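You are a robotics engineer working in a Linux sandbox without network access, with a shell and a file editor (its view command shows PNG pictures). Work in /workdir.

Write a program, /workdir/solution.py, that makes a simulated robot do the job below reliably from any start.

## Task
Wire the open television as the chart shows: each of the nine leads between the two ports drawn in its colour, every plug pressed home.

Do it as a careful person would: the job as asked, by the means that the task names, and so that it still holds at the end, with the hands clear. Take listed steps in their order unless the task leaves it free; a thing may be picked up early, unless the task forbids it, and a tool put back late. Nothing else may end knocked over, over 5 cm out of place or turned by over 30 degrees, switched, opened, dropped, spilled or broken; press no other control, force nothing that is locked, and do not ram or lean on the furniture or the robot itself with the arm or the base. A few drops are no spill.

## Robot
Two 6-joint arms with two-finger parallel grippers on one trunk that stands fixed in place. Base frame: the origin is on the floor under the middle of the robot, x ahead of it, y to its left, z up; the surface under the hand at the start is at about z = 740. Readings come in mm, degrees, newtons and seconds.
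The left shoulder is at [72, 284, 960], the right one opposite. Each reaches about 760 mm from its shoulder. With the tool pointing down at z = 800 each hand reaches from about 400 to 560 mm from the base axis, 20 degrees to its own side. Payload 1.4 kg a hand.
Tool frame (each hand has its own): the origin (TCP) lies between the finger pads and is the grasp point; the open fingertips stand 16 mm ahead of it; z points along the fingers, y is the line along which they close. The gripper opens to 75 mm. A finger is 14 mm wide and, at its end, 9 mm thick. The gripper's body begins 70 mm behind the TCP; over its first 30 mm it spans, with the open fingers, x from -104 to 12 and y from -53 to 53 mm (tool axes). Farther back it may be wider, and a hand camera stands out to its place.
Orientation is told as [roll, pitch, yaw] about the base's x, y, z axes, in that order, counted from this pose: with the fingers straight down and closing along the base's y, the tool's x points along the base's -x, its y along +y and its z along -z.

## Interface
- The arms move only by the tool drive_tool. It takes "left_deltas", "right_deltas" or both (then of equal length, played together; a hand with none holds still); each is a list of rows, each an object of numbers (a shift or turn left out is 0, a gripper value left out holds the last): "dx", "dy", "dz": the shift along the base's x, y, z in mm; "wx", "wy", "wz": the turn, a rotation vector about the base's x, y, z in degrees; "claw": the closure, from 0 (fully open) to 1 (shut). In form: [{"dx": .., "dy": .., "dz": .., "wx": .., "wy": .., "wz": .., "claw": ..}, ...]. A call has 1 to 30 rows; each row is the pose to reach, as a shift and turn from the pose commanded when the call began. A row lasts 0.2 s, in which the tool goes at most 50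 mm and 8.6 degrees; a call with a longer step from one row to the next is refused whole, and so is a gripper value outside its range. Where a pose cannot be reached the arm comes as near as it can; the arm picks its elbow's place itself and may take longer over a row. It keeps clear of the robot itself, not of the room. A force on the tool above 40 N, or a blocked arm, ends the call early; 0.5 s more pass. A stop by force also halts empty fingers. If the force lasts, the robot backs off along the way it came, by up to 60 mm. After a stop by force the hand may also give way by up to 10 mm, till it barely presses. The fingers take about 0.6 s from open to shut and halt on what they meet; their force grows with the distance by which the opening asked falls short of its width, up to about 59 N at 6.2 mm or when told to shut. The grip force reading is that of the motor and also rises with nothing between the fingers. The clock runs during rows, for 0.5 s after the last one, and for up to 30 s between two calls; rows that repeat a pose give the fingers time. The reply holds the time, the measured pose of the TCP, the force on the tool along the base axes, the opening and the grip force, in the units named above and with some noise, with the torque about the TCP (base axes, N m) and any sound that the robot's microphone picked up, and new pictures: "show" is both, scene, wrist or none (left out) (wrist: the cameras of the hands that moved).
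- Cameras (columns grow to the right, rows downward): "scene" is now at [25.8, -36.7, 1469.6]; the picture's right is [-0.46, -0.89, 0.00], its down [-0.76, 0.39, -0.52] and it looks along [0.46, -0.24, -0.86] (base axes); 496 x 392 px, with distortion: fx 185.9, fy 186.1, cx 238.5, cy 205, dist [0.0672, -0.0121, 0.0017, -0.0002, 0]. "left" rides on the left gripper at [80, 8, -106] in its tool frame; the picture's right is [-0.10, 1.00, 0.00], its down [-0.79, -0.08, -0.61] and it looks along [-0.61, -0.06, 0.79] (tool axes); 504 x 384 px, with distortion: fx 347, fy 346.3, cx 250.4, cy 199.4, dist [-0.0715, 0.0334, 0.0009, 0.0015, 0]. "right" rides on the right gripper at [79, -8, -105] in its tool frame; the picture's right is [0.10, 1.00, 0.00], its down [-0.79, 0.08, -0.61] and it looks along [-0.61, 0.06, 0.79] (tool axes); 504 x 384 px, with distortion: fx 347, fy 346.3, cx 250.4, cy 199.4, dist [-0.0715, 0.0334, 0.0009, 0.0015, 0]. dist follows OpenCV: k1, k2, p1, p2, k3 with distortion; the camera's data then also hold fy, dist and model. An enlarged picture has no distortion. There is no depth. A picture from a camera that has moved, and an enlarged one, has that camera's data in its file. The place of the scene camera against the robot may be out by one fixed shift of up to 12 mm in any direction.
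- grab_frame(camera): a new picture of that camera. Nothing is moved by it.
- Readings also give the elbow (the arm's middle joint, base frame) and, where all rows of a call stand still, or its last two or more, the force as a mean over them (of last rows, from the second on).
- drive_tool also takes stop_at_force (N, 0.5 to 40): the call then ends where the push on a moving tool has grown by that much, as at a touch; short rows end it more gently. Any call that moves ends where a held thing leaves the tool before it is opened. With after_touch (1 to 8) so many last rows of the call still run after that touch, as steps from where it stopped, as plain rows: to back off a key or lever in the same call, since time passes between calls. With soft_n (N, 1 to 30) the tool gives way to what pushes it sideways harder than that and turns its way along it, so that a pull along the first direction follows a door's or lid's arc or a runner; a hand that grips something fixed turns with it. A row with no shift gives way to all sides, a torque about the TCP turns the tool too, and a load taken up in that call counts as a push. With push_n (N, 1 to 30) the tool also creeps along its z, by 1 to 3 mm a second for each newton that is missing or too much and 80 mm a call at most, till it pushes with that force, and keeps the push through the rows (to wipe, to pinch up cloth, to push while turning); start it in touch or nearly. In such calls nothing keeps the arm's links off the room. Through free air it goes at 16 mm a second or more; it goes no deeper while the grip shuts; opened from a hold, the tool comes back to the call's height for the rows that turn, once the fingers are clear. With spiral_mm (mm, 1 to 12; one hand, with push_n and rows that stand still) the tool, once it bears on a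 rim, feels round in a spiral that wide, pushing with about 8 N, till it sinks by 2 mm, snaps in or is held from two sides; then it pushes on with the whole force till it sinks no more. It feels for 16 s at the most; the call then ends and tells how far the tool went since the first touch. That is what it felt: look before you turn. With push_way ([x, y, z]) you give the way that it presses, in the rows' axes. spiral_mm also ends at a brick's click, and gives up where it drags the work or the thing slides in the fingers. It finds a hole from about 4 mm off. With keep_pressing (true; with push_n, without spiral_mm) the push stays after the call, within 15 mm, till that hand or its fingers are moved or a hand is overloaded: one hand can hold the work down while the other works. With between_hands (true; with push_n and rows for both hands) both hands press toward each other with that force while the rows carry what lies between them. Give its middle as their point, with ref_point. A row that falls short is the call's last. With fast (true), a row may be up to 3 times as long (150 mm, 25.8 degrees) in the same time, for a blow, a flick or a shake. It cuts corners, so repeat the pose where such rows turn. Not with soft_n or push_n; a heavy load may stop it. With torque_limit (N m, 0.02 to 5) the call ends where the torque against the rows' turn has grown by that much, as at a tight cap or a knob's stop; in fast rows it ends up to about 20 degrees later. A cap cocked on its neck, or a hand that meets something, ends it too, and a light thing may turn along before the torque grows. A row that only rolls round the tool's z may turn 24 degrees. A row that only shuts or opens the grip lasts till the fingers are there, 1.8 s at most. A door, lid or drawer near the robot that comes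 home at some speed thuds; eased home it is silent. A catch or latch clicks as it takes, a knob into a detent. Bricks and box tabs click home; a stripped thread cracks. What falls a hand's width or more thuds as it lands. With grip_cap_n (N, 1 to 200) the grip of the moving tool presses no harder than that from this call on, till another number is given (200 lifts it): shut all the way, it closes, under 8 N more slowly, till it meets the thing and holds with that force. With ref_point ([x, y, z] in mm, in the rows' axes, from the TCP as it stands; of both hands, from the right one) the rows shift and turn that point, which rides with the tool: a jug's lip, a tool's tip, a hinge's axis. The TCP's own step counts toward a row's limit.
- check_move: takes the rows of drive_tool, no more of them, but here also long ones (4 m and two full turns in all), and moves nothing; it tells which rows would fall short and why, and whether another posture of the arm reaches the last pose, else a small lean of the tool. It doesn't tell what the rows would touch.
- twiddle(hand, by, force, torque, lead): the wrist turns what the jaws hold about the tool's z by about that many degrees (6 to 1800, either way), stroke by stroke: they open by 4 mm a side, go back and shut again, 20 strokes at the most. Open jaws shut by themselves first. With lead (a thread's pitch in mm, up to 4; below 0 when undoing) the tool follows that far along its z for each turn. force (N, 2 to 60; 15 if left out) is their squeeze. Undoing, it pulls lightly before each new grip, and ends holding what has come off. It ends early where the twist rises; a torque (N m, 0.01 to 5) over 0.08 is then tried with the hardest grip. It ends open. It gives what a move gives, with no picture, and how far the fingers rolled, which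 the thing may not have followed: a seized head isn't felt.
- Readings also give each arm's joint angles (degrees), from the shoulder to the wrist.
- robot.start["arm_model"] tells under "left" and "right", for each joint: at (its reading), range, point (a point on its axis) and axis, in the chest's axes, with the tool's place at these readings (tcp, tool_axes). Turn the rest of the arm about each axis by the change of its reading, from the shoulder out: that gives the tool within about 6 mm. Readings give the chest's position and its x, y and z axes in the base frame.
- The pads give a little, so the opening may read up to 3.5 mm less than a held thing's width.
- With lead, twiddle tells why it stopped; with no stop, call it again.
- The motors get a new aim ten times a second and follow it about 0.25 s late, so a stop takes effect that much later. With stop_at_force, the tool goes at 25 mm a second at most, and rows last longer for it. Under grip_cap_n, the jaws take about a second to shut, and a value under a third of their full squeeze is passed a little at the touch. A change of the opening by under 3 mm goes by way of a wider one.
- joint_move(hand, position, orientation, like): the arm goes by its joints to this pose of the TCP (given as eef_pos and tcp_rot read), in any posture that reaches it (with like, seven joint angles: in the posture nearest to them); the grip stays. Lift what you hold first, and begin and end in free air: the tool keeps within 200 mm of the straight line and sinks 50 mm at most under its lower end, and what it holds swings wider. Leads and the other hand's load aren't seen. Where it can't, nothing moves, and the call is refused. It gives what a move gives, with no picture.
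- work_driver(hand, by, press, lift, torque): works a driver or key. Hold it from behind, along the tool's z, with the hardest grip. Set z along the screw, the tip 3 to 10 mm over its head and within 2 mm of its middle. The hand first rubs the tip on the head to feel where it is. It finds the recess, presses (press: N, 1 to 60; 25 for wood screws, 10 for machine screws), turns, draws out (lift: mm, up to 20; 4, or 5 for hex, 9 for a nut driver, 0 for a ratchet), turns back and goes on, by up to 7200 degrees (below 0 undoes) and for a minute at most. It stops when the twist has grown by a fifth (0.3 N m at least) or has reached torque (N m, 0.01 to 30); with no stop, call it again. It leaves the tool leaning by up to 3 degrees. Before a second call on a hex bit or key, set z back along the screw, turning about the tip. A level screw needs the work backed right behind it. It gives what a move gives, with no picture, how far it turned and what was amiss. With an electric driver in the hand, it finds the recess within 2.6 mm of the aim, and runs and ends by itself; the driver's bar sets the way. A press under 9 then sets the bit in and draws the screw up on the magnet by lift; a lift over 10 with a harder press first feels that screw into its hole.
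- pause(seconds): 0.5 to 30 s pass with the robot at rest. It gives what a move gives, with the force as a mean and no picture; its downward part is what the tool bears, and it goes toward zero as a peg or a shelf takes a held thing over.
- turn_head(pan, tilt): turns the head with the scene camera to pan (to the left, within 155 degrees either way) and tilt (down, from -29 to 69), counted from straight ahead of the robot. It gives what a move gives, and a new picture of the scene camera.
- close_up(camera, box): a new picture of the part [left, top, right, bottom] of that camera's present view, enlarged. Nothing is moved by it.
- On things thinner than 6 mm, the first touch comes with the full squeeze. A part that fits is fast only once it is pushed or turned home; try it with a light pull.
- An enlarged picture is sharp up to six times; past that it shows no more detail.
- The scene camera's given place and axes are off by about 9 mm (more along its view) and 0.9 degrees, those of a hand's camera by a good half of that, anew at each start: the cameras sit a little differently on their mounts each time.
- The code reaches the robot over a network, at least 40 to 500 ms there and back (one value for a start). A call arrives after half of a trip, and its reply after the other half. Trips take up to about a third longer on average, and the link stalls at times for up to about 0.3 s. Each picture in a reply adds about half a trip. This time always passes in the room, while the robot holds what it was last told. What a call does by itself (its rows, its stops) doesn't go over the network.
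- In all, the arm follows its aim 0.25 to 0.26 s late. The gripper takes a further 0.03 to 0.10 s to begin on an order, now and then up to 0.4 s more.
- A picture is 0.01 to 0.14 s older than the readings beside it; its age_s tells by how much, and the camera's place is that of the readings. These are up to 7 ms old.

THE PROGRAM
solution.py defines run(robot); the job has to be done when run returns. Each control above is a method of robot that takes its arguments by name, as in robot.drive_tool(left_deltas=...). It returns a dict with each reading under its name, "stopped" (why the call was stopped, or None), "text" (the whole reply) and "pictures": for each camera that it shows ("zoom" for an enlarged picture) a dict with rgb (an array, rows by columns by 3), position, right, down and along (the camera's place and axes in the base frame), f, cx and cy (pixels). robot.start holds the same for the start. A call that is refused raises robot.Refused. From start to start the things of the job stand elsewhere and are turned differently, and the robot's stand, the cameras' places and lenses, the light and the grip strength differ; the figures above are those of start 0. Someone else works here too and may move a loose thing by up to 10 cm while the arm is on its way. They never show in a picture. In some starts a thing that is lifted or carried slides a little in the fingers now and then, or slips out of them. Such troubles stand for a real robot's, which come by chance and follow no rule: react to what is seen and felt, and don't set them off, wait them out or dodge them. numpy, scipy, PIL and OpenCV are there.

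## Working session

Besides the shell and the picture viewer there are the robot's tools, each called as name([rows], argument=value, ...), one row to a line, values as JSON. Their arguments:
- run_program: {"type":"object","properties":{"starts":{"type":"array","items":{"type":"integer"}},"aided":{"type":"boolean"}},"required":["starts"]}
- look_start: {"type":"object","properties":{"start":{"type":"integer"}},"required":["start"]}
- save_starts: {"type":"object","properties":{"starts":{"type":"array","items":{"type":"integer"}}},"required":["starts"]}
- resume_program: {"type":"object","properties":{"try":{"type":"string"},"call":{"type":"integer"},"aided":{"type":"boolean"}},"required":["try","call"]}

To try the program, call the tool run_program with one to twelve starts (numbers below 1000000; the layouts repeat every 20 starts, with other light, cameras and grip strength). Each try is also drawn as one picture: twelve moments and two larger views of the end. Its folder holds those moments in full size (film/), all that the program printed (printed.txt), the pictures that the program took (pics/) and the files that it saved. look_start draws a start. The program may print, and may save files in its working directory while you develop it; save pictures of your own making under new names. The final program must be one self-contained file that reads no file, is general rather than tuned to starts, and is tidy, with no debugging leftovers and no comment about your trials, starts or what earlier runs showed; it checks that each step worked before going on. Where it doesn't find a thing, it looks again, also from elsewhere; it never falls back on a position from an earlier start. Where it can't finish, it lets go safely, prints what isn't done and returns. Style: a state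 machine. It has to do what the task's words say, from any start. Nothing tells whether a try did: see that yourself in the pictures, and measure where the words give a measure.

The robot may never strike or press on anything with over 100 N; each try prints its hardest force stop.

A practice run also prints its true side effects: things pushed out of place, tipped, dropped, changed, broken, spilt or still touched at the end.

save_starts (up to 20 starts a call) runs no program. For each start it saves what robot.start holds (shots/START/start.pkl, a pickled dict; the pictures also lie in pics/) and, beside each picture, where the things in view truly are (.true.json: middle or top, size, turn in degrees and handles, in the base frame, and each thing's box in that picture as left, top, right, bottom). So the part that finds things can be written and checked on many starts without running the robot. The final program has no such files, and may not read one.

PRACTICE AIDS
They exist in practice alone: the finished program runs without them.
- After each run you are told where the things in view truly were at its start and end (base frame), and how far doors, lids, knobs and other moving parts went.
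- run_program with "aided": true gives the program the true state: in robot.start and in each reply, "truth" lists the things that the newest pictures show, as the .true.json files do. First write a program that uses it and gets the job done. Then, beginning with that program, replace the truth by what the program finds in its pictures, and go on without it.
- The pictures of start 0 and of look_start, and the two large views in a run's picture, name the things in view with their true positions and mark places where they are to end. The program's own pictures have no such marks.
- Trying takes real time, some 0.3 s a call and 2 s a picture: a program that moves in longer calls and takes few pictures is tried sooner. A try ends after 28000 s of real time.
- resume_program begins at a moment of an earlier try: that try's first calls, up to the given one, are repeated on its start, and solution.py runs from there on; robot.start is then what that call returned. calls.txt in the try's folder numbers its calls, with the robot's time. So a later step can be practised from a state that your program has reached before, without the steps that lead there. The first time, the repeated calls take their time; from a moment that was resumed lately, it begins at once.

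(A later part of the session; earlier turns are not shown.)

```bash
cd /workdir/dev; cat p6_work.py
```

```text
# ---------------------------------------------------------------- handling plugs
# The right hand holds a plug by its tongue, across the fingers; the left holds it by its body, along them.

PAD = np.array([0.0, 0.0, 12.5])  # where between the fingers a plug is held
GRIP_POINT = np.array([0.0, 0.0, -18.0])  # where on a plug the left hand holds it
BY_TONGUE = pose([1, 0, 7], ry(-97))
REAR = np.array([0.0, 0.0, -PLUG_LENGTH])
TIP_CORNERS = lattice([-7.3, 7.3], [0], [FINGERTIP])
SPOTS = np.array([(70, -72, CHASSIS[4]), (70, -28, BOARD_Z)])  # where a plug is stood on its tip, with a stop close behind it
LIFT = [(205, 60), (175, 120), (120, 185), (70, 235), (60, 275)]  # distance and height of the cable's held end
ARCH = [(53, 197, 15), (75, 182, 15), (112, 150, 18), (138, 95, 30)]  # the same, and the cable's rise there
HANGS_ASIDE = 7.0  # so far the cable's twist carries a hanging plug toward the robot
TAUT = (155, 60)  # the same, while its other end is plugged in
APPROACH = [(50, 24, 15), (22, 5, 10), (8, 3, 0), (0, 3, 0)]  # at what distance a plug is looked for, how wide and how deep
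AIMS = [(0, 0), (0, 0), (1.3, 0), (-1.3, 0), (0, 0.9), (0, -0.9)]  # how far beside a slot's middle each try aims
ON_RIM = -0.9  # the height at which a tip reads that is lightly pressed on a socket's rim
PRESS = 14.0
GENTLE = 20.0  # the force with which the fingers first close on a plug's body
LIKED_ANGLE = 18
LEAST_LEAN = 17  # so far the left hand should lean away from the right one when it takes a standing plug
CARRY_HEIGHT = 90.0
FAR_SIDE = 310.0  # the hands keep on this side of the chart
DRAG_SAG = 14.0  # so far below the tray the fingers aim to slide it


def held_at(angle, grip=PAD):
    """A plug's pose in the left hand. At an angle of 0 it points along the fingers; above 0, toward the camera's side."""
    return pose(grip, ry(angle)) @ pose(-GRIP_POINT)


def angle_of(held):
    return np.degrees(np.arctan2(held[0, 2], held[2, 2]))


def upright(held, socket, height, lean=0):
    """The tool's pose that holds the plug straight down, but for a lean, with its tip so high over a socket."""
    return pose(mouth(socket) + height * UP, ry(lean) @ DOWN) @ inv(held)


def tilt_of(plug):
    """By how much a standing plug is turned about the set's x axis."""
    return np.degrees(np.arctan2(plug[1, 2], -plug[2, 2]))


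def round_plug(plug, reach):
    return apply(plug, lattice([0], [-reach - 13, reach + 13], [-PLUG_LENGTH - reach, reach]))


def ray_to(pic, plug):
    """The direction in which the picture's camera sees a plug, in the plug's axes."""
    return unit(BODY - apply(inv(plug), pic.eye))


def land(arm, goal, point, tolerance):
    """Lowers the tool to a pose, anew if the joints' friction has led a point of it aside by more than the tolerance."""
    for again in (True, True, False):
        arm.shake_to(goal, 4)
        miss = (apply(arm.tool(), point) - apply(goal, point)) * [1, 1, 0]
        log("   land", apply(arm.tool(), point) - apply(goal, point))
        if not again or (abs(miss[:2]) < tolerance).all():
            return
        arm.aim = pose(0.4 * miss @ arm.rig.base[:3, :3]) @ arm.aim
        arm.move(lifted(goal, 4))


def tongue_grasp(arm, plug):
    """The tool's pose for taking a lying plug by its tongue, with the fingertips on the floor."""
    def leant(lean):
        T = plug_pose(apply(plug, [0, 0, 0.3]), heading(plug[:3, 2]), lean) @ pose(-PAD)
        return lifted(T, plug[2, 3] - PLUG_THICKNESS / 2 - apply(T, TIP_CORNERS)[:, 2].min())

    return max(map(leant, range(0, -30, -5)), key=lambda T: min(arm.room(T), arm.room(lifted(T, 50)), 2))


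def pick_up(arm, lead, plug):
    """Takes a lying plug by its tongue. Gives the pose in which it lay."""
    grasp = tongue_grasp(arm, plug)
    arm.move(arm.eased(lifted(grasp, 130)), lifted(grasp, 55), opening=60)
    for reach, levels, swing, height in ((36, (-8, 0, 8), 18, 18), (6, (0,), 6, 9), (3, (0,), 6, None)):
        pic = arm.look(round_plug(plug, reach))
        shifts = lattice(span(reach, 1.5), span(reach, 1.5), levels)
        plug, share = fit_plug([pic], lead, turned(plug, BODY, rolls=span(swing, 6)), shifts, leeway((10, 10, 10), (3, 3, 3)))
        dbg_keep(arm, pic, "lying", lead, plug, share)
        if share < 0.4:
            raise Setback("its plug isn't where it was seen")
        plug = plug_pose(plug[:3, 3], heading(plug[:3, 2]), -90)
        grasp = tongue_grasp(arm, plug)
        if height:
            arm.settle(lifted(grasp, height), 1.2, 2, opening=lead.width + 5)
    land(arm, lifted(grasp, -2), PAD, 1.0)
    if abs(arm.grip(0) - (lead.width - 4.2)) > 1.5:
        raise Setback("the fingers missed its tongue")
    held = inv(arm.tool()) @ plug
    log("picked", held[:3, 3], angle_of(held))
    arm.held = pose([held[0, 3], 0, 12.0], ry(angle_of(held)))
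    return plug


def trailing(arm, other, yaw, distance, height, rise=0, swing=0):
    """The tool's pose that holds its plug this far and high from a point, with the cable rising toward that point."""
    return plug_pose(other + rz(yaw) @ [distance, 0, height], yaw + swing, rise - 90) @ pose(-REAR) @ inv(arm.held)


def way_up(arm, plug, other):
    """The tool's poses that lift a lead by a plug without dragging it, till its plug at the other point hangs free."""
    length = apply(plug, REAR) - other
    way = [trailing(arm, other, heading(length), min(distance, norm(length)), height) for distance, height in LIFT]
    return [arm.eased(T) for T in (lifted(arm.tool(), 20), *way)]


def spot_for(lead):
    """Where a lead's plug is stood: a white one doesn't show well on the bare chassis."""
    return SPOTS[int(lead.colour == "white")]


def over_spot(arm, spot, distance, height, rise):
    return max((trailing(arm, spot, yaw, distance, height, rise) for yaw in range(-90, -40, 5)), key=lambda T: min(arm.room(T), 2))


def wait_still(arm):
    """Waits till a hanging lead has stopped swinging."""
    pic = arm.look()
    for _ in range(25):
        arm.rig.call("pause", seconds=0.5)
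        before, pic = pic, arm.look()
        moved = (abs(pic.rgb.astype(int) - before.rgb).max(-1) > 40).sum()
        log("   moved", moved)
        if moved < 120:
            return


def stand_plug(arm, lead):
    """Lowers the hanging plug onto its spot and bends the cable aside in an arch, so that it stands on its tip."""
    spot = spot_for(lead) + [HANGS_ASIDE, 0, 0]
    arm.move(arm.eased(over_spot(arm, spot, 53, 260, 15)), pace=20)
    wait_still(arm)
    arm.sight_set()
    measure_held(arm, lead, [view_held(arm)], 2, span(40, 8), 1.0)
    arm.settle(over_spot(arm, spot, 53, 220, 15), 2, 2, 8)
    wait_still(arm)
    arm.move(*[over_spot(arm, spot, *step) for step in ARCH], pace=10)


def fit_standing(holder, pic, lead, plug, reach, depth):
    """Fits a plug that stands on its tip, within a reach of the pose given. Its depth follows from the floor.

    The camera tells its tilt only roughly, so that is kept near the one that goes with the span of the cable's arch.
    """
    def on_floor(T):
        ray = T[:3, 3] - pic.eye
        return pose(ray * (spot_for(lead)[2] + 0.3 - T[2, 3]) / ray[2]) @ T

    def arched(T, play):
        due = 0.46 * norm((apply(holder.plug(), REAR) - apply(T, BODY))[:2]) - 76
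        excess = tilt_of(T) - np.clip(tilt_of(T), due - play, due + play)
        return on_floor(nudge(np.array([0, 0, 0, -excess, 0, 0]), apply(T, BODY)) @ T)

    if reach > 10:
        guesses, tilt = turned(arched(plug, 0), np.zeros(3), span(10, 10), span(10, 10), span(30, 15)), 4
    else:
        guesses, tilt = turned(plug, np.zeros(3), twists=span(12, 12)), 0
    spread = leeway((6, 6, 6), (4, max(tilt, 1.5), 6), ray_to(pic, plug), 1.0)
    found, share = fit_plug([pic], lead, guesses, level_shifts(reach), spread, (4, tilt, 6))
    return arched(on_floor(found), 7), share


def level_shifts(reach):
    return lattice(span(reach, reach / 13), span(reach, reach / 13), [0])


def fit_fixed(pic, lead, plug, reach, depth):
    """Fits a plug that is held turned in a known way, within a reach and a depth of the pose given.

    A fit far to the side has to be clearly better than the best one nearby.
    """
    ray = ray_to(pic, plug)
    guesses = [plug @ pose(distance * ray) for distance in span(depth, 5)]
    spread = leeway((6, 6, 6), (0.5, 0.5, 0.5), ray, 3 if depth else 1, 4)
    fits = [fit_plug([pic], lead, guesses, level_shifts(r) @ pic.T[:3, :3].T, spread, shaded=True) for r in sorted({min(reach, 10), reach})]
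    return fits[-1] if fits[-1][1] > fits[0][1] + 0.1 else fits[0]


def close_in(arm, lead, plug, hold, stages, fit):
    """Goes through stages of the approach that ends with a plug at the pose `hold` in the tool. Gives its pose as seen.

    One near look that doesn't agree with those before is passed over.
    """
    doubted = False
    for distance, reach, depth in stages:
        goal = backed(plug @ inv(hold), distance)
        if arm.room(goal) < -5:
            raise Setback("its plug is out of reach")
        arm.settle(goal, 1.5 if distance else 1.0, 2, 20 if distance else 5, opening=lead.width + 22)
        pic = arm.look(round_plug(plug, reach))
        found, share = fit(pic, lead, plug, reach, depth)
        dbg_keep(arm, pic, "close", lead, found, share, plug)
        if share > 0.4 if reach > 10 else share > 0.35 and norm(apply(found, BODY) - apply(plug, BODY)) < 2 * reach + depth:
            plug = found
        elif reach > 10 or doubted:
            raise Setback("its plug isn't where it should be")
        else:
            doubted = True
    return plug


def right_plug(left, right, lead, plug, angle, fit):
    """Looks at the standing plug and rights it by its cable, till the left hand can take it at an angle. Gives its pose."""
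    most = angle - LEAST_LEAN
    for again in (True, True, False):
        plug = close_in(left, lead, plug, held_at(angle), APPROACH[:1], fit)
        wrong = tilt_of(plug) - np.clip(tilt_of(plug), min(most, -20), most)
        log("   wrong", wrong)
        if abs(wrong) > (45 if again else 20) or abs(plug[0, 2]) > 0.35 or not -30 < plug[0, 3] - spot_for(lead)[0] < 20:
            raise Setback("its plug doesn't stand upright")
        step_over(left, backed(plug @ inv(held_at(angle)), APPROACH[0][0]))
        if not again or abs(wrong) < 10:
            return plug
        pull = np.clip(-wrong / 0.85, -25, 25)
        right.move(pose(pull * unit((right.plug() - plug)[:3, 3] * [1, 1, 0])) @ right.tool(), pace=8)
        plug = nudge(np.array([0, 0, 0, 0.85 * pull, 0, 0]), plug[:3, 3]) @ plug


def step_over(arm, goal):
    """Where a pose lies so far to the side that a finger would sweep the cable along, goes there in an arc."""
    if abs((inv(goal) @ arm.tool())[1, 3]) > 7:
        arm.move(backed(arm.tool(), 25), backed(goal, 25), goal, pace=15)


def take_body(arm, lead, plug, angle, stages, fit):
    plug = close_in(arm, lead, plug, held_at(angle), stages, fit)
    held = inv(arm.tool()) @ plug
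    arm.grip(0, GENTLE)
    if abs(arm.grip(0) - (lead.width - 1.4)) > 1.2:
        raise Setback("the fingers missed its plug")
    arm.held = held_at(angle_of(held), apply(held, GRIP_POINT) * [1, 0, 1])


def take_tongue(arm, lead, plug):
    """Takes a plug from the other hand. Where the camera has misjudged its distance, the fingers shut on its body or on air."""
    plug = close_in(arm, lead, plug, BY_TONGUE, [(60, 36, 15), *APPROACH[1:]], fit_fixed)
    for _ in range(4):
        held = inv(arm.tool()) @ plug
        excess = arm.grip(0) - (lead.width - 4.2)
        log("   tongue", excess)
        if abs(excess) < 1.2:
            arm.held = centred(held)
            return
        arm.grip(lead.width + 22)
        plug = arm.tool() @ pose((4.5 if excess > 0 else -6) * unit((held - arm.mount)[:3, 3])) @ inv(arm.tool()) @ plug
        arm.settle(plug @ inv(BY_TONGUE), 1.0, 2, 5)
    raise Setback("the fingers missed its tongue")


def centred(held):
    """A held plug's pose without what the fingers don't allow: a shift along their y, and turns about their x and z."""
    return pose(held[:3, 3] * [1, 0, 1], ry(angle_of(held)))


def view_held(arm):
    """An enlarged picture of the held plug, in the tool frame."""
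    pic = arm.look(round_plug(arm.plug(), 8))
    pic.T = arm.mount
    return pic


def measure_held(arm, lead, pics, slide, angles, depth, play=3.0, least=0.35):
    """Fits the held plug to pictures in the tool frame; it may have slid and turned by so much. Gives how well it fits."""
    ray, guess = ray_to(pics[0], arm.held), centred(arm.held)
    across = guess[:3, :3] @ unit(np.cross(ray, [0, 1, 0]))
    shifts = np.array([a * across + [0, b, 0] for a in span(slide, 0.25) for b in span(1.0, 0.5)])
    guesses, spread = turned(guess, apply(inv(guess), PAD), tilts=angles), leeway((2, 0.6, 2), (0.7, play, 0.7), ray, depth)
    held, share = fit_plug(pics, lead, guesses, shifts, spread, shaded=arm.name == "left")
    dbg_keep(arm, pics[-1], "held", lead, held, share, arm.held)
    if share > least:
        arm.held = held
    return share


def check_hold(arm, lead, pics, enough=0.55):
    """Measures the held plug anew: near where it was and, unless that fits well enough, farther off if it fits clearly better."""
    share = measure_held(arm, lead, pics, 3, span(4, 4), 0.7)
    if share < enough:
        measure_held(arm, lead, pics, 7, span(35, 5), 1.0, least=max(share + 0.1, 0.5))


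def sight_line(arm):
    """The direction in which the hand's camera sees the held plug's tip, in the plug's axes."""
    return -unit(apply(inv(arm.held), arm.mount[:3, 3]))


def sight_mouth(arm, lead, socket):
    """Corrects the readings and the held plug's pose by an enlarged picture of the plug over its slot."""
    pic = arm.look(np.vstack([mouth(socket) + lattice([-7, 7], [-13, 13], [0]), round_plug(arm.plug(), 3)]))
    in_hand = copy.deepcopy(pic)
    in_hand.T = arm.mount
    measure_held(arm, lead, [in_hand], 2.5, [0], 0.0, 0.3)
    for part in plug_parts(lead.width):
        pic.hide(apply(arm.plug(), part), 5)
    edges, ray = slot_edges(SOCKETS[[socket]], 0.5), unit(mouth(socket) - pic.eye)
    shifts = lattice(span(5, 0.25), span(5, 0.25), [0]) @ pic.T[:3, :3].T
    shifts -= np.outer(shifts @ ray, ray)
    start = pose(shifts[score_shifts(pic, np.eye(4), edges, shifts, 6, 1.0).argmax()])
    T, share = fit_edges([pic], edges, start, leeway((3, 3, 3), (0, 0, 0), ray), (8, 5, 4), mouth(socket), floor=0.1)
    dbg_keep(arm, pic, "slot", lead, T, share, arm.plug(), socket)
    if share > 0.45:
        arm.correct(inv(T))
    return share > 0.45


def room_at(arm, held, socket, lean=0):
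    """How well an arm that holds a plug like this can work at a socket."""
    seated = upright(held, socket, -TONGUE, lean)
    return min(map(arm.room, [upright(held, socket, 18, lean), seated, arm.pressing(seated, held[:3, 3], PRESS)]))


def reaches(arm, socket):
    return any(room_at(arm, held_at(angle), socket, lean) > 0 for angle, lean in lattice(range(-15, 46, 10), span(10, 10)))


def best_lean(arm, socket):
    """The least lean of the held plug that lets the arm work at a socket."""
    if room_at(arm, arm.held, socket) >= 0:
        return 0
    return max(range(-12, 13), key=lambda lean: min(room_at(arm, arm.held, socket, lean), 0) - abs(lean) / 5)


def at_port(arm, socket, height):
    return upright(arm.held, socket, height, best_lean(arm, socket))


def best_angle(arm, socket, liked):
    """The angle to hold a plug at for a socket, with some play to both sides."""
    def worth(angle):
        return min(3, *(room_at(arm, held_at(angle + play), socket) for play in (-5, 5))) - abs(angle - liked) / 15

    return max(range(-15, 46, 3), key=worth)


def press(arm, forces, resting):
    """Presses the held plug straight down from the pose in which it rests."""
    arm.move(*[arm.pressing(lifted(resting, -min(force / 2, TONGUE)), arm.held[:3, 3], force) for force in forces])
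    log("   press", forces[-1], arm.plug()[2, 3], arm.rig.sounds["snap"])


def hover(arm, lead, socket, lean):
    """Holds the plug as low over its slot as leaves that in view, and corrects the readings there."""
    ray = sight_line(arm) @ ry(lean)
    height = np.clip(4.5 * ray[2] / abs(ray[0]), 4.5, 11)
    arm.settle(upright(arm.held, socket, height, lean), 0.8, 2)
    if not sight_mouth(arm, lead, socket):
        arm.settle(upright(arm.held, socket, height + 5, lean), 2, 1)
        arm.sight_set(near=True)
        sight_mouth(arm, lead, socket)
        arm.settle(upright(arm.held, socket, height, lean), 0.8, 2)


def plug_in(arm, lead, socket):
    """Brings the held plug from over a socket home into it, which a snap tells.

    The camera judges the plug's distance only roughly. Where a light touch finds its tip at the wrong height,
    the plug is farther or nearer than it seemed, and so beside the slot.
    """
    sounds, misses = arm.rig.sounds, 0
    for tries in range(len(AIMS) + 3):
        snaps, lean = sounds["snap"], best_lean(arm, socket)
        log("   lean", lean, room_at(arm, arm.held, socket, lean))
        if misses == len(AIMS) or room_at(arm, arm.held, socket, lean) < -4 or angle_of(arm.held) < -24:
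            break
        hover(arm, lead, socket, lean)
        land(arm, pose([*AIMS[misses], 0]) @ upright(arm.held, socket, -0.8, lean), arm.held[:3, 3], (0.9, 0.6))
        resting = arm.corrected(arm.aim)
        press(arm, [1, 2, 3, 3], resting)
        touched = arm.plug()[2, 3]
        if -3.6 < touched < 0.3:
            press(arm, [5, 7, 9, 11, PRESS, PRESS, PRESS], resting)
            if sounds["snap"] == snaps and arm.plug()[2, 3] < touched - 3.5:
                press(arm, [17, 20, 20, 20], resting)
            if sounds["snap"] == snaps:
                press(arm, [8, 3, 2], resting)
        if sounds["snap"] > snaps:
            return
        log("   MISS touched", touched, "now", arm.plug()[:3, 3] - mouth(socket))
        dbg_look(arm, "miss", lead, socket)
        ray, low, views = sight_line(arm), arm.tool(), []
        arm.held = arm.held @ pose(np.clip((touched - ON_RIM) / ray[2], -9, 6) * ray)
        misses += abs(touched - ON_RIM) < 1.2
        for height in (11, 24):
            arm.move(lifted(low, height), pace=10)
            views.append(view_held(arm))
        check_hold(arm, lead, views, 0.8 if tries else 0.55)
    raise Setback("its plug didn't go in")


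def withdraw(arm, rise, distance=25, opening=17):
    """Opens the fingers by so much, draws them back where there is room for it, and lifts them."""
    arm.held = None
    arm.grip(min(arm.get("grip_width") + opening, OPENING))
    clear = max(backed(arm.tool(), distance), lifted(arm.tool(), 25), key=lambda T: min(arm.room(T), -2))
    try:
        arm.move(clear, arm.eased(lifted(clear, rise)), pace=20)
    except Setback:
        arm.aim = arm.read()
        arm.follow([lifted(arm.aim, height) for height in (10, 20)])


def let_go(arm):
    """Takes the load off a seated plug and lets go of it."""
    arm.held = None
    arm.wiggle([blend(arm.corrected(arm.aim), lifted(arm.tool(), -1), k) for k in (0.4, 0.7, 1, 1, 1)])
    withdraw(arm, 100)


def beside(left, right, T, bearing):
    """The right tool's pose that keeps the cable taut from the left one's plug at the pose T.

    bearing: the heading from that plug, the cable's rise at the right hand, and its swing to the side.
    """
    return trailing(right, apply(T @ left.held, REAR) * [1, 1, 0], bearing[0], *TAUT, *bearing[1:])


def best_bearing(left, right, T, liked):
    """The bearing near the liked one at which the right hand has room beside the left one at the pose T."""
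    choices = lattice(range(-115, -30, 15), range(0, 41, 10), range(-30, 31, 15))
    costs, best = abs(choices - liked) @ [0.03, 0.06, 0.04], (-np.inf, None)
    for cost, bearing in sorted(zip(costs, choices), key=lambda item: item[0]):
        if 4 - cost < best[0]:
            break
        tool = beside(left, right, T, bearing)
        room = min(4, right.room(tool), (apart(left.as_read(T), right.as_read(tool)) - 45) / 3, (FAR_SIDE - apply(tool, PALM)[:, 0].max()) / 5)
        if room - cost > best[0]:
            best = room - cost, bearing
    log("bearing", best[1], best[0])
    return best[1]


def ways_to(left, right, socket):
    """Both tools' poses that carry a lead over the others, till the left hand's plug is over a socket."""
    start = lifted(left.tool(), CARRY_HEIGHT - left.plug()[2, 3])
    way = [left.eased(blend(start, at_port(left, socket, CARRY_HEIGHT), k)) for k in np.linspace(0, 1, 4)]
    first = np.array([heading(right.plug()[:3, 2]), 20, 0])
    last = best_bearing(left, right, at_port(left, socket, 0), np.array([-70, 20, 0]))
    bearings = [best_bearing(left, right, T, liked) for T, liked in zip(way, np.linspace(first, last, 4))] + [last]
    way.append(left.eased(at_port(left, socket, 25)))
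    return {left: way, right: [beside(left, right, T, bearing) for T, bearing in zip(way, bearings)]}


def meeting(left, right, anchor, holds, attempt):
    """The pose at which the hands pass a plug, within a cable's reach of a point; another one at each attempt.

    holds: the plug's pose in the left and in the right hand.
    """
    liked = np.array([-60 + 15 * (0, -1, 1)[attempt % 3], -25, 0, 0, 100 + 20 * (attempt % 2), 95])
    choices = lattice(range(-90, 0, 15), range(-55, -10, 10), range(-30, 31, 15), range(-45, 46, 15), [100, 120, 140], [95, 120])
    choices = choices[norm(choices[:, 4:]) < 172]
    costs, best = abs(choices - liked) @ [0.025, 0.05, 0.1, 0.06, 0.03, 0.03], (-np.inf, None)
    for cost, (yaw, tilt, roll, twist, distance, height) in sorted(zip(costs, choices), key=lambda item: item[0]):
        if 7 - cost < best[0]:
            break
        plug = pose(anchor + rz(yaw) @ [distance, 0, height], rz(yaw) @ rx(roll) @ ry(tilt) @ rz(twist) @ DOWN)
        tools = [plug @ inv(hold) for hold in holds]
        room = min(7, right.room(tools[1]), (min(map(lowest, tools)) - 5) / 3)
        if room - cost > best[0]:
            room = min(room, left.room(tools[0]), left.room(backed(tools[0], 50)), right.room(backed(tools[1], 50)) + 3)
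            if room - cost > best[0]:
                best = room - cost, plug
                dbg_note((yaw, tilt, roll, twist, distance, height, room))
    log("meeting", dbg_note())
    return best[1]


def cable_offset(arm, lead, place):
    """How far to the left of a place, and along its x axis, the hand's camera sees a lead's cable lie."""
    across = span(60, 1)
    profile = Map(arm.look(), level_grid(place, span(30, 1), across)).like(lead.colour).mean(0)
    log("cable", across[profile.argmax()], profile.max())
    if profile.max() < 0.25:
        raise Setback("the hand doesn't see the leads on the tray")
    return across[profile.argmax()]


def drag(arm, place, distance):
    """Sets the shut fingers down on the tray at a place and slides it along that place's x axis."""
    arm.settle(place @ pose((FINGERTIP + 15) * UP, DOWN), 2, 1, opening=0)
    for _ in range(6):
        sag = (arm.read() - arm.aim)[2, 3]
        if abs(sag - DRAG_SAG) < 1.5:
            break
        arm.shake_to(lifted(arm.corrected(arm.aim), sag - DRAG_SAG - (8 if sag < 2.5 else 0)), 5)
    way = np.sign(distance) * place[:3, 0]
    goal = arm.tool()[:3, 3] + (abs(distance) + 4) * way
    for step in range(10):
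        missing = (goal - arm.tool()[:3, 3]) @ way
        log("   drag", missing, (arm.read() - arm.aim)[:3, 3], arm.get("force"))
        if missing < 2 or norm((arm.read() - arm.aim)[:3, 3]) > 80:
            break
        arm.move(pose((np.clip(missing, 7, 20) if step else 35) * way) @ arm.corrected(arm.aim), pace=5)
    arm.move(pose(arm.tool()[:3, 3] - DRAG_SAG * UP, place[:3, :3] @ DOWN), pace=8)
    arm.move(lifted(arm.tool(), 15), arm.eased(lifted(arm.tool(), 130)), pace=20)
```

```bash
cd /workdir/dev; cat p5_arm.py p4_hand.py p0_dbg.py p8_dbg.py mk.sh
```

```text
# ---------------------------------------------------------------- moving and looking

DEAD_BAND = np.array([0.25, -0.45, 0.45, -0.35, 0.32, 0.32])  # how far friction holds each joint off its aim
STIFFNESS = np.array([1.4, 1.4, 1.4, 0.175, 0.175, 0.175])  # of the joints, in N m a degree
FELL_SHORT = re.compile(r"(\w+) hand out of reach.*?row (\d+).*?short by ([\d.]+) mm and ([\d.]+) deg")
PARKED = {"left": [100, 580, 1000], "right": [100, -600, 1000]}
BALL = unit(lattice(*[[-1, 0, 1]] * 3))
SHAKE = np.array([2.6, -2.3, 2.0, -1.7, 1.4, -1.1, 0.8, -0.5, 0.2, 0])


class Setback(Exception):
    """A step that didn't work."""


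def box_round(pic, points, most=6.0):
    """The part of a picture, in its proportions, that holds these points."""
    uv = pic.project(points)
    low, high = uv.min(0), uv.max(0)
    half = pic.size / 2 * np.clip(((high - low) / pic.size).max(), 1 / most, 1)
    centre = np.clip((low + high) / 2, half, pic.size - half)
    return np.r_[centre - half, centre + half]


class Rig:
    """The robot, its latest readings, and the pose of its base in the set's frame."""

    def __init__(self, robot):
        self.robot, self.reply, self.base = robot, robot.start, np.eye(4)
        self.camera = Picture(self.reply["pictures"]["scene"])
        self.left, self.right = Arm(self, "left"), Arm(self, "right")
        self.sounds = Counter()

    def call(self, control, **arguments):
        try:
            reply = getattr(self.robot, control)(**arguments)
        except self.robot.Refused as refusal:
            raise Setback(f"{control} was refused ({refusal})") from refusal
        if "clock" in reply:
            self.reply = reply
        for sounds in re.findall(r"heard:(.*)", reply["text"]):
            self.sounds.update(re.findall(r"\w+", sounds))
        return reply

    def picture(self, camera, box=None):
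        """A new picture, enlarged if a box is given, with its camera as the robot reads it."""
        if box is None:
            return Picture(self.call("grab_frame", camera=camera)["pictures"][camera])
        return Picture(self.call("close_up", camera=camera, box=[int(round(v)) for v in box])["pictures"]["zoom"])

    def turn_head(self, pan, tilt):
        self.camera = Picture(self.call("turn_head", pan=pan, tilt=tilt)["pictures"]["scene"])

    def look(self, points=None):
        """A picture of the head's camera in the set's frame, enlarged round the points if any are given."""
        pic = self.picture("scene", None if points is None else box_round(self.camera, apply(inv(self.base), points)))
        pic.T = self.base @ pic.T
        return pic

    def hide_arms(self, pic):
        for arm in (self.left, self.right):
            for *centre, radius in limbs(arm.name, arm.read()):
                pic.hide(apply(self.base, centre + radius * BALL))

    def tracks(self, goals, pace):
        """For each arm the rows that lead through its poses, in step with the other's and so many mm long at most."""
        tracks = {arm: [arm.aim] for arm in goals}
        for poses in zip(*goals.values()):
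            legs = [arm.between(tracks[arm][-1], arm.as_read(T)) for arm, T in zip(goals, poses)]
            steps = [inv(leg(k)) @ leg(k + 0.1) for leg in legs for k in np.arange(10) / 10]
            count = int(10 * max(max(norm(T[:3, 3]) / pace, norm(turn_of(T[:3, :3])) / 7.5) for T in steps)) + 1
            for arm, leg in zip(goals, legs):
                tracks[arm] += [leg(k / count) for k in range(1, count + 1)]
        return {arm: track[1:] for arm, track in tracks.items()}

    def follow(self, tracks, opening=None, **options):
        """Commands one row for each pose, given as the arm reads it."""
        for first in range(0, max(map(len, tracks.values())), 30):
            batches = {arm: track[first:first + 30] for arm, track in tracks.items()}
            rows = {f"{arm.name}_deltas": arm.rows(batch, opening) for arm, batch in batches.items()}
            reply = self.call("drive_tool", **rows, **options)
            short = FELL_SHORT.search(reply["text"])
            for arm, batch in batches.items():
                before, arm.aim = [arm.aim, *batch][:int(short[2]) + 1 if short else None][-2:]
                if reply["stopped"]:
                    arm.aim = arm.read()
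                elif short and short[1] == arm.name and "would meet" in reply["text"]:
                    arm.aim = blend(arm.aim, before, min(float(short[3]) / (norm((arm.aim - before)[:3, 3]) + 0.1), 1))
                elif short and short[1] == arm.name and (float(short[3]) > 5 or float(short[4]) > 3):
                    arm.aim = arm.read()
                log("  drive", arm, len(batch), None, reply)
            if reply["stopped"]:
                raise Setback(f"a move was stopped ({reply['stopped']})")
            if short and any(norm((arm.aim - track[-1])[:3, 3]) > 25 for arm, track in tracks.items()):
                raise Setback("a pose was out of reach")
            if short:
                return

    def move(self, goals, pace=40.0):
        self.follow(self.tracks(goals, pace))


class Arm:
    """One arm. Its poses are in the set's frame: the readings, corrected by what its camera saw last."""

    def __init__(self, rig, name):
        self.rig, self.name = rig, name
        self.shift, self.tilt = np.zeros(3), np.eye(3)
        self.aim = self.read()
        self.held = None  # the pose of the plug between the fingers, in the tool frame
        self.camera = Picture(rig.reply["pictures"][name])
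        self.told_mount = inv(self.read()) @ self.camera.T
        self.mount, self.mount_share = find_mount(self.camera, self.read(), self.get("grip_width"))

    def get(self, reading):
        return np.array(self.rig.reply[f"{self.name}_{reading}"], float)

    def read(self):
        return pose(self.get("eef_pos"), Rotation.from_euler("xyz", self.get("tcp_rot"), degrees=True).as_matrix() @ DOWN)

    def corrected(self, read):
        return self.rig.base @ pose(read[:3, 3] + self.shift, self.tilt @ read[:3, :3])

    def as_read(self, T):
        T = inv(self.rig.base) @ T
        return pose(T[:3, 3] - self.shift, self.tilt.T @ T[:3, :3])

    def tool(self):
        return self.corrected(self.read())

    def plug(self):
        return self.tool() @ self.held

    def holds(self):
        return self.held is not None and self.get("grip_width") > 5

    def look(self, points=None):
        """A picture of the hand's camera, enlarged round the points if any are given, with the hand masked."""
        self.camera.T = self.tool() @ self.mount
        pic = self.rig.picture(self.name, None if points is None else box_round(self.camera, points))
        tool = self.corrected(pic.T @ inv(self.told_mount))
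        pic.T = tool @ self.mount
        for side in (-1, 1):
            pic.hide(apply(tool, finger(side, self.get("grip_width"))), int(pic.f[0] / 170))
        pic.hide(apply(tool, PALM))
        return pic

    def correct(self, motion):
        """Takes it that the tool's true pose is this motion of the one believed so far."""
        true, read = inv(self.rig.base) @ motion @ self.tool(), self.read()
        self.shift, self.tilt = true[:3, 3] - read[:3, 3], true[:3, :3] @ read[:3, :3].T

    def sight_set(self, near=False):
        """Corrects the readings by a picture of the set; `near` if they were so corrected close by. Tells whether it fitted."""
        pic = self.look()
        if self.held is not None:
            pic.hide(apply(self.plug(), plug_parts(18)[0]), 2)
        as_read, spread = self.tool() @ inv(self.rig.base @ self.read()), leeway((20, 20, 15), (4, 4, 5))
        guesses = [(np.eye(4), 0)] * near + [(np.eye(4), 20)]
        guesses += [(lifted(T, height), 90) for height in (0, 22, -22) for T in (np.eye(4), as_read)]
        best, most = None, 0.55
        for guess, reach in guesses:
            T, share = locate_set(pic, guess, reach, spread)
            if reach > 20:
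                T, share = locate_set(pic, T, 0, spread)
            log("sight", self.name, reach, show(inv(self.tool()) @ inv(T) @ self.tool()), round(share, 2))
            if share > most:
                best, most = T, share
                if share > 0.7 or norm((inv(T) @ self.tool() - self.tool())[:3, 3]) < (15 if near else 25):
                    break
        if best is not None:
            self.correct(inv(best))
        return best is not None

    def room(self, T):
        """How well the arm reaches a pose: below zero it is too near a joint's end or the robot's own body."""
        T = self.as_read(T)
        return min(joint_margin(self.name, T) - 4, (clearance(self.name, T) - 10) / 2)

    def eased(self, T):
        """The pose, leant away from the arm's foot or toward it as little as it takes to be within reach."""
        out = unit((T[:3, 3] - apply(self.rig.base, [60, 300 * SIDES[self.name], 0])) * [1, 1, 0])
        leant = [pose(T[:3, 3], turn(a * np.cross(out, UP)) @ T[:3, :3]) for a in sorted(range(-30, 61, 5), key=abs)]
        return max(leant, key=lambda T: min(self.room(T), 3))

    def pressing(self, T, point, force):
        """The aim with which a point of the tool, resting at the pose T, presses straight down with a force."""
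        q = joints_for(self.name, self.as_read(T))
        if q is None:
            return lifted(T, -2 * force)
        drops = [apply(self.corrected(pose_at(self.name, q + d)), point)[2] - apply(T, point)[2] for d in 0.01 * np.eye(6)]
        return self.corrected(pose_at(self.name, q - np.degrees(drops) * force / 10 / STIFFNESS))

    def rows(self, track, opening):
        steps = [np.r_[T[:3, 3] - self.aim[:3, 3], turn_of(T[:3, :3] @ self.aim[:3, :3].T)] for T in track]
        rows = [dict(zip(("dx", "dy", "dz", "wx", "wy", "wz"), map(float, step))) for step in steps]
        if opening is not None:
            rows[0]["claw"] = 1 - float(opening) / OPENING
        return rows

    def follow(self, track, opening=None):
        self.rig.follow({self: track}, opening)

    def between(self, start, goal):
        """The way from one pose as read to another with all joints turning evenly, as a function of 0 to 1."""
        a, b = joints_for(self.name, start), joints_for(self.name, goal)
        if a is None or b is None:
            return lambda k: blend(start, goal, k)
        b = np.clip(b, JOINT_LOW + 1, JOINT_HIGH - 1)
        return lambda k: pose_at(self.name, (1 - k) * a + k * b)

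    def track(self, goals, pace):
        return self.rig.tracks({self: goals}, pace)[self]

    def move(self, *goals, pace=40.0, opening=None):
        self.follow(self.track(goals, pace), opening)

    def shaken(self, read, strength):
        q = joints_for(self.name, read)
        return read if q is None else pose_at(self.name, q + strength * DEAD_BAND)

    def shake_to(self, goal, pace=20.0, opening=None):
        """Goes to a pose and works the joints' friction off by a dying shake."""
        track = self.track([goal], pace)
        self.follow(track + [self.shaken(track[-1], s) for s in SHAKE], opening)

    def settle(self, goal, tolerance=1.0, tries=3, pace=20.0, opening=None):
        """Goes to a pose in free air, and learns by how much the arm hangs off its aim there."""
        for _ in range(tries):
            self.shake_to(goal, pace, opening)
            miss = self.read()[:3, 3] - self.aim[:3, 3]
            self.aim = pose(miss * (1 if norm(miss) > 2.5 else 0.5)) @ self.aim
            spin = turn_of(self.read()[:3, :3] @ self.aim[:3, :3].T)
            self.aim[:3, :3] = turn(spin * (1 if norm(spin) > 1 else 0.5)) @ self.aim[:3, :3]
            if norm(miss) < tolerance:
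                break

    def wiggle(self, poses):
        """Goes slowly through the poses, shaking the joints so that their friction doesn't lead the tool astray."""
        track = [self.as_read(T) for T in poses]
        self.follow([self.shaken(T, (-1) ** k) for k, T in enumerate(track)] + track[-1:])

    def grip(self, opening, force=200):
        self.rig.follow({self: [self.aim]}, opening, grip_cap_n=force)
        return float(self.get("grip_width"))

    def parked(self):
        return norm(self.get("eef_pos") - PARKED[self.name]) < 50

    def park(self):
        """Goes to the side, where the arm is in the way neither of the other nor of the head's camera."""
        if not self.parked():
            self.aim = self.read()
            try:
                self.move(self.corrected(pose(PARKED[self.name], DOWN)))
            except Setback:
                self.rig.call("joint_move", hand=self.name, position=PARKED[self.name], orientation=[0, 0, 0])
                self.aim = self.read()


# ---------------------------------------------------------------- the hand and the arm's reach

DOWN = np.diag([-1.0, 1.0, -1.0])  # the tool's axes with the fingers straight down
SIDES = {"left": 1, "right": -1}
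OPENING = 75.0
FINGERTIP = 16.0
FINGER = np.array([  # the corners of a finger as it shows, in the tool frame, y counted from its inner face
    (6.75, 0, 13.2), (6.75, 2.25, 13.2), (7.2, 6.7, -13.7), (7.9, 21.4, -50.6), (-7.3, 0, 13.2), (-44.3, 0, -38.1),
    (-7.3, 2.25, 13.2), (6.4, 23, -60), (6.4, 0, -60), (-60, 0, -60), (-60, 10, -60), (7.2, 0, -13.7),
])
PALM = lattice([-104, 14], [-62, 62], [-100, -60])
HAND_BALLS = np.array([(0, 0, 8, 8), (81, 8, -117, 24), (-3, 48, -42, 20), (-3, -48, -42, 20), (-71, 0, -54, 62)], float)
PLATE_MIDDLE, PLATE_HALF = np.array([50, 0, 830]), np.array([110, 432, 20])
JOINT_LOW = np.array([-148, -88, 13.8, -88, 2, -118.0])
JOINT_HIGH = np.array([173, 118, 175, 88, 178, 118.0])


def finger(side, opening):
    return (FINGER + [0, opening / 2, 0]) * [1, side, 1]


def finger_edges(opening):
    edges = Edges()
    for side in (-1, 1):
        tip, outer, knee, shoulder, back, rear = finger(side, opening)[:6]
        edges.line(outer, knee, (0, side, 0), BLACK, 3, 1.5)
        edges.line(knee, knee + 0.75 * (shoulder - knee), (0, side, 0), BLACK, 4, 3)
        edges.line(tip, outer, (1, 0, 1), BLACK, 0.55)
        edges.line(back, back + 0.6 * (rear - back), (0, -side, 0), BLACK, 5, 2)
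    return edges.done()


def find_mount(pic, tool, opening):
    """The hand camera's pose in the tool frame, from where the open fingers show in its picture."""
    edges = finger_edges(opening)
    shifts = lattice(span(16, 1), span(10, 1), span(17, 1))
    best = shifts[score_shifts(pic, tool, edges, shifts @ tool[:3, :3].T, 1.5).argmax()]
    T, share = fit_edges([pic], edges, tool @ pose(best), leeway((4, 4, 4), (0.4, 0.4, 0.4)), (3, 2, 2), edges[:, :3].mean(0))
    return inv(T) @ pic.T, share


def joints_for(hand, T):
    """The six joint angles that give the tool this pose in the base frame, or None."""
    s, R = SIDES[hand], T[:3, :3]
    wrist = T[:3, 3] - 166.3 * R[:, 2] - 44 * R[:, 0] - [60, 300 * s, 960]
    yaw = heading(wrist)
    z = rz(-yaw) @ R[:, 2]
    pitch, lean = np.degrees(np.arctan2(-z[0], -z[2])), np.degrees(np.arcsin(np.clip(z[1], -1, 1)))
    roll = heading((rx(-lean) @ ry(-pitch) @ rz(-yaw) @ R @ DOWN)[:, 0])
    joint = rz(-yaw) @ wrist + ry(pitch) @ [0, 0, 74] - [20, 0, 0]
    upper, fore = 264, np.hypot(245, 60)
    cosine = (joint @ joint - upper ** 2 - fore ** 2) / (2 * upper * fore)
    if abs(cosine) > 1:
        return None
    bend = np.arccos(cosine)
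    shoulder = np.degrees(np.arctan2(joint[0], joint[2]) - np.arctan2(fore * np.sin(bend), upper + fore * cosine))
    elbow = np.degrees(bend + np.arctan2(60, 245))
    return np.array([-s * yaw, shoulder, elbow, pitch - shoulder - elbow + 180, 90 + s * lean, s * roll])


def joint_margin(hand, T):
    """How many degrees the joint nearest to its end has left at this pose."""
    q = joints_for(hand, T)
    return -90.0 if q is None else float(np.minimum(q - JOINT_LOW, JOINT_HIGH - q).min())


def pose_at(hand, q):
    """The tool's pose in the base frame at these joint angles."""
    s = SIDES[hand]
    yaw, pitch = rz(-s * q[0]), ry(q[1] + q[2] + q[3] - 180)
    R = yaw @ pitch @ rx(s * (q[4] - 90)) @ rz(s * q[5]) @ DOWN
    wrist = [20, 0, 0] + ry(q[1]) @ ([0, 0, 264] + ry(q[2]) @ [-60, 0, 245]) - pitch @ [0, 0, 74]
    return pose(yaw @ wrist + [60, 300 * s, 960] + 166.3 * R[:, 2] + 44 * R[:, 0], R)


def clearance(hand, T):
    """How far the hand keeps from the robot's own base plate and from the foot of its arm."""
    centres = apply(T, HAND_BALLS[:, :3] * [1, SIDES[hand], 1])
    plate = norm(np.maximum(abs(centres - PLATE_MIDDLE) - PLATE_HALF, 0))
    foot = np.hypot(np.maximum(norm(abs(centres[:, :2] - [60, 0]) - [0, 300]) - 58, 0), np.maximum(centres[:, 2] - 1000, 0))
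    return float((np.minimum(plate, foot) - HAND_BALLS[:, 3]).min())


def lowest(T):
    """The height of the lowest part of the hand at this pose, apart from the fingers."""
    return min(apply(T, PALM)[:, 2].min(), apply(T, HAND_BALLS[1, :3])[2] - HAND_BALLS[1, 3])


def limbs(hand, T):
    """Balls (place and radius) that cover the hand and the arm at this pose in the base frame, all but the fingertips."""
    s, q = SIDES[hand], joints_for(hand, T)
    balls = [np.c_[apply(T, HAND_BALLS[1:, :3] * [1, s, 1]), HAND_BALLS[1:, 3]]]
    if q is not None:
        frame = pose([60, 300 * s, 960], rz(-s * q[0]))
        elbow = [20, 0, 0] + ry(q[1]) @ [0, 0, 264]
        joint = elbow + ry(q[1] + q[2]) @ [-60, 0, 245]
        chain = [*apply(frame, [[20, 0, 0], elbow, joint]), apply(T, [-44, 0, -166]), apply(T, [-44, 0, -100])]
        balls += [np.c_[np.linspace(a, b, int(norm(b - a) / 45) + 2), np.full(int(norm(b - a) / 45) + 2, 48)] for a, b in zip(chain, chain[1:])]
    return np.vstack(balls)


def apart(left, right):
    """How far the two arms keep from each other at these poses in the base frame."""
    a, b = limbs("left", left), limbs("right", right)
    return float((norm(a[:, None, :3] - b[:, :3]) - a[:, None, 3] - b[:, 3]).min())
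import numpy as np,pickle
np.set_printoptions(precision=1,suppress=True,linewidth=200)
def show(T): return np.r_[T[:3,3],turn_of(T[:3,:3])].round(1)
def showd(T): return np.r_[T[:3,3],turn_of(T[:3,:3]@DOWN)].round(1)
_LOG=None;_N=[0];_TRUTH=[[]]
def P(*a):
    global _LOG
    if _LOG is None: _LOG=open('log.txt','w')
    print(*[round(float(v),2) if isinstance(v,(float,np.floating)) else v for v in a],file=_LOG,flush=True)
def log(*a):
    if a[0]=='  drive':
        _,arm,n,o,r=a
        extra=[l for l in r['text'].split('\n') if not l.startswith(('left_','right_','chest','head pan','clock','left joints','right joints','Picture','picture','force stops so far')) and l.strip()]
        P(f"  #{_N[0]} {arm.name[0]} t={r['clock']:.0f} n={n}",showd(arm.tool()),'F',arm.get('force'),'w',arm.get('grip_width'),' | '.join(extra)[:330])
    else: P(*a)
def trs(col): return [(np.round(t['centre'],1).tolist(),t['yaw'],t.get('tilt')) for t in _TRUTH[0] if t['name']==col+' plug']
def near_truth(arm,col):
    ts=trs(col);p=arm.read()[:3,3]
    return min(ts,key=lambda t:norm(t[0]-p)) if ts else None
def dbg_truth(rig,lead,tag): P('  truth',tag,trs(lead.colour))
def dbg_keep(arm,pic,tag,lead,T,share,guess=None,socket=None):
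    t=near_truth(arm,lead.colour);tool=arm.tool()
    import cv2
    pickle.dump(dict(n=_N[0],tag=tag,col=lead.colour,w=lead.width,P=T,share=share,guess=guess,socket=socket,T=pic.T,tool=tool,mount=arm.mount,held=arm.held,base=arm.rig.base,truth=t,opening=float(arm.get('grip_width')),f=pic.f,c=pic.c,mask=cv2.imencode('.png',pic.mask)[1],jpg=cv2.imencode('.jpg',pic.rgb,[cv2.IMWRITE_JPEG_QUALITY,96,cv2.IMWRITE_JPEG_SAMPLING_FACTOR,cv2.IMWRITE_JPEG_SAMPLING_FACTOR_444])[1]),open(f'k{_N[0]:04d}{tag}.pkl','wb'))
    if tag=='held': W=tool@T;P('  held',_N[0],'a',angle_of(T),'grip',apply(T,GRIP_POINT),'moved',show(inv(guess)@T)[:3],'sh',share,'tilt',np.degrees(np.arccos(-W[2,2])),'true',t and t[2])
    elif tag=='slot': P('  slot',_N[0],T[:3,3],'sh',share)
    else: P('  '+tag,_N[0],T[:3,3],'tilt',np.degrees(np.arccos(-T[2,2])),'hd',heading(T[:3,2]),'moved',None if guess is None else show(inv(guess)@T),'sh',share,'true',t and t[2])
def dbg_look(arm,tag,lead,socket):
    pic=arm.look(np.vstack([mouth(socket)+lattice([-9,9],[-13,13],[0]),round_plug(arm.plug(),3)]));dbg_keep(arm,pic,tag,lead,arm.plug(),0,None,socket)
def dbg_over(rig): rig.look(lattice([-40,250],[-250,340],[0]))
ONLY=None
def dbg_choose(job):
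    global _SEED
    _SEED=int(job.rig.robot.start['pictures']['scene']['rgb'].astype(int).sum())
    if ONLY:
        for l in job.leads: l.setbacks=0 if l.colour in ONLY(_SEED) else 99
    P('base',show(inv(job.rig.base)),'mounts',job.left.mount_share,job.right.mount_share,[l.colour for l in job.leads if not l.setbacks])
def dbg_seated(arm,lead):
    if arm.name=='left' and lead.seated and norm(arm.tool()[:3,3]-mouth(lead.seated[-1]))<70:
        socket=lead.seated[-1];G=seated_plug(socket);pic=arm.look(round_plug(G,8))
        dbg_keep(arm,pic,'seated',lead,G,0,None,socket)
def dbg_stands(job,pic):
    P('stands',_N[0],dict(job.rig.sounds),' '.join(f"{l.colour[:3]}{s}{'*' if s in l.seated else ''}={stands_in(pic,l,s):.2f}" for l in job.leads for s in l.sockets))
    pickle.dump(dict(T=pic.T,f=pic.f,c=pic.c,n=_N[0],seated={l.colour:list(l.seated) for l in job.leads}),open(f's{_N[0]:04d}.pkl','wb'))
_NOTE=[None]
def dbg_note(x=None):
    if x is not None: _NOTE[0]=np.array(x)
    return _NOTE[0]
def dbg_skip(lead): return lead.setbacks>=99
def dbg_tray(job): P('  tray truth',[(t['name'][:3],t['centre']) for t in _TRUTH[0] if t['name'].endswith('lead')][:3])
def dbg_hang(left,right,lead,tag):
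    rig=left.rig;c=(left.tool()[:3,3]+right.tool()[:3,3])/2
    if tag!='free':
        left.look()
    P('  hang',tag,_N[0],'R',apply(inv(rig.base),right.tool()[:3,3]),'L',apply(inv(rig.base),left.tool()[:3,3]),trs(lead.colour))
def dbg_map(arm,pic,lead,grid,like):
    import cv2
    at=np.unravel_index(like.argmax(),like.shape);im=pic.rgb.copy();P('  hanging',_N[0],grid[at],like.max(),trs(lead.colour))
    for p in (grid[at],grid[0,0],grid[0,-1],grid[-1,0],grid[-1,-1]): cv2.circle(im,tuple(pic.project(p).astype(int).tolist()),7,(255,0,255),1)
    cv2.imwrite(f'h{_N[0]:04d}.jpg',im[:260,60:440,::-1])
_call=Rig.call
def call(self,control,**k):
    _N[0]+=1;r=_call(self,control,**k)
    if 'truth' in r: _TRUTH[0]=r['truth']
    return r
Rig.call=call
#!/bin/bash
cd /workdir/dev; cat p[0-8]_*.py "$@" > ../solution.py; python -c "import ast;ast.parse(open('../solution.py').read())"
```

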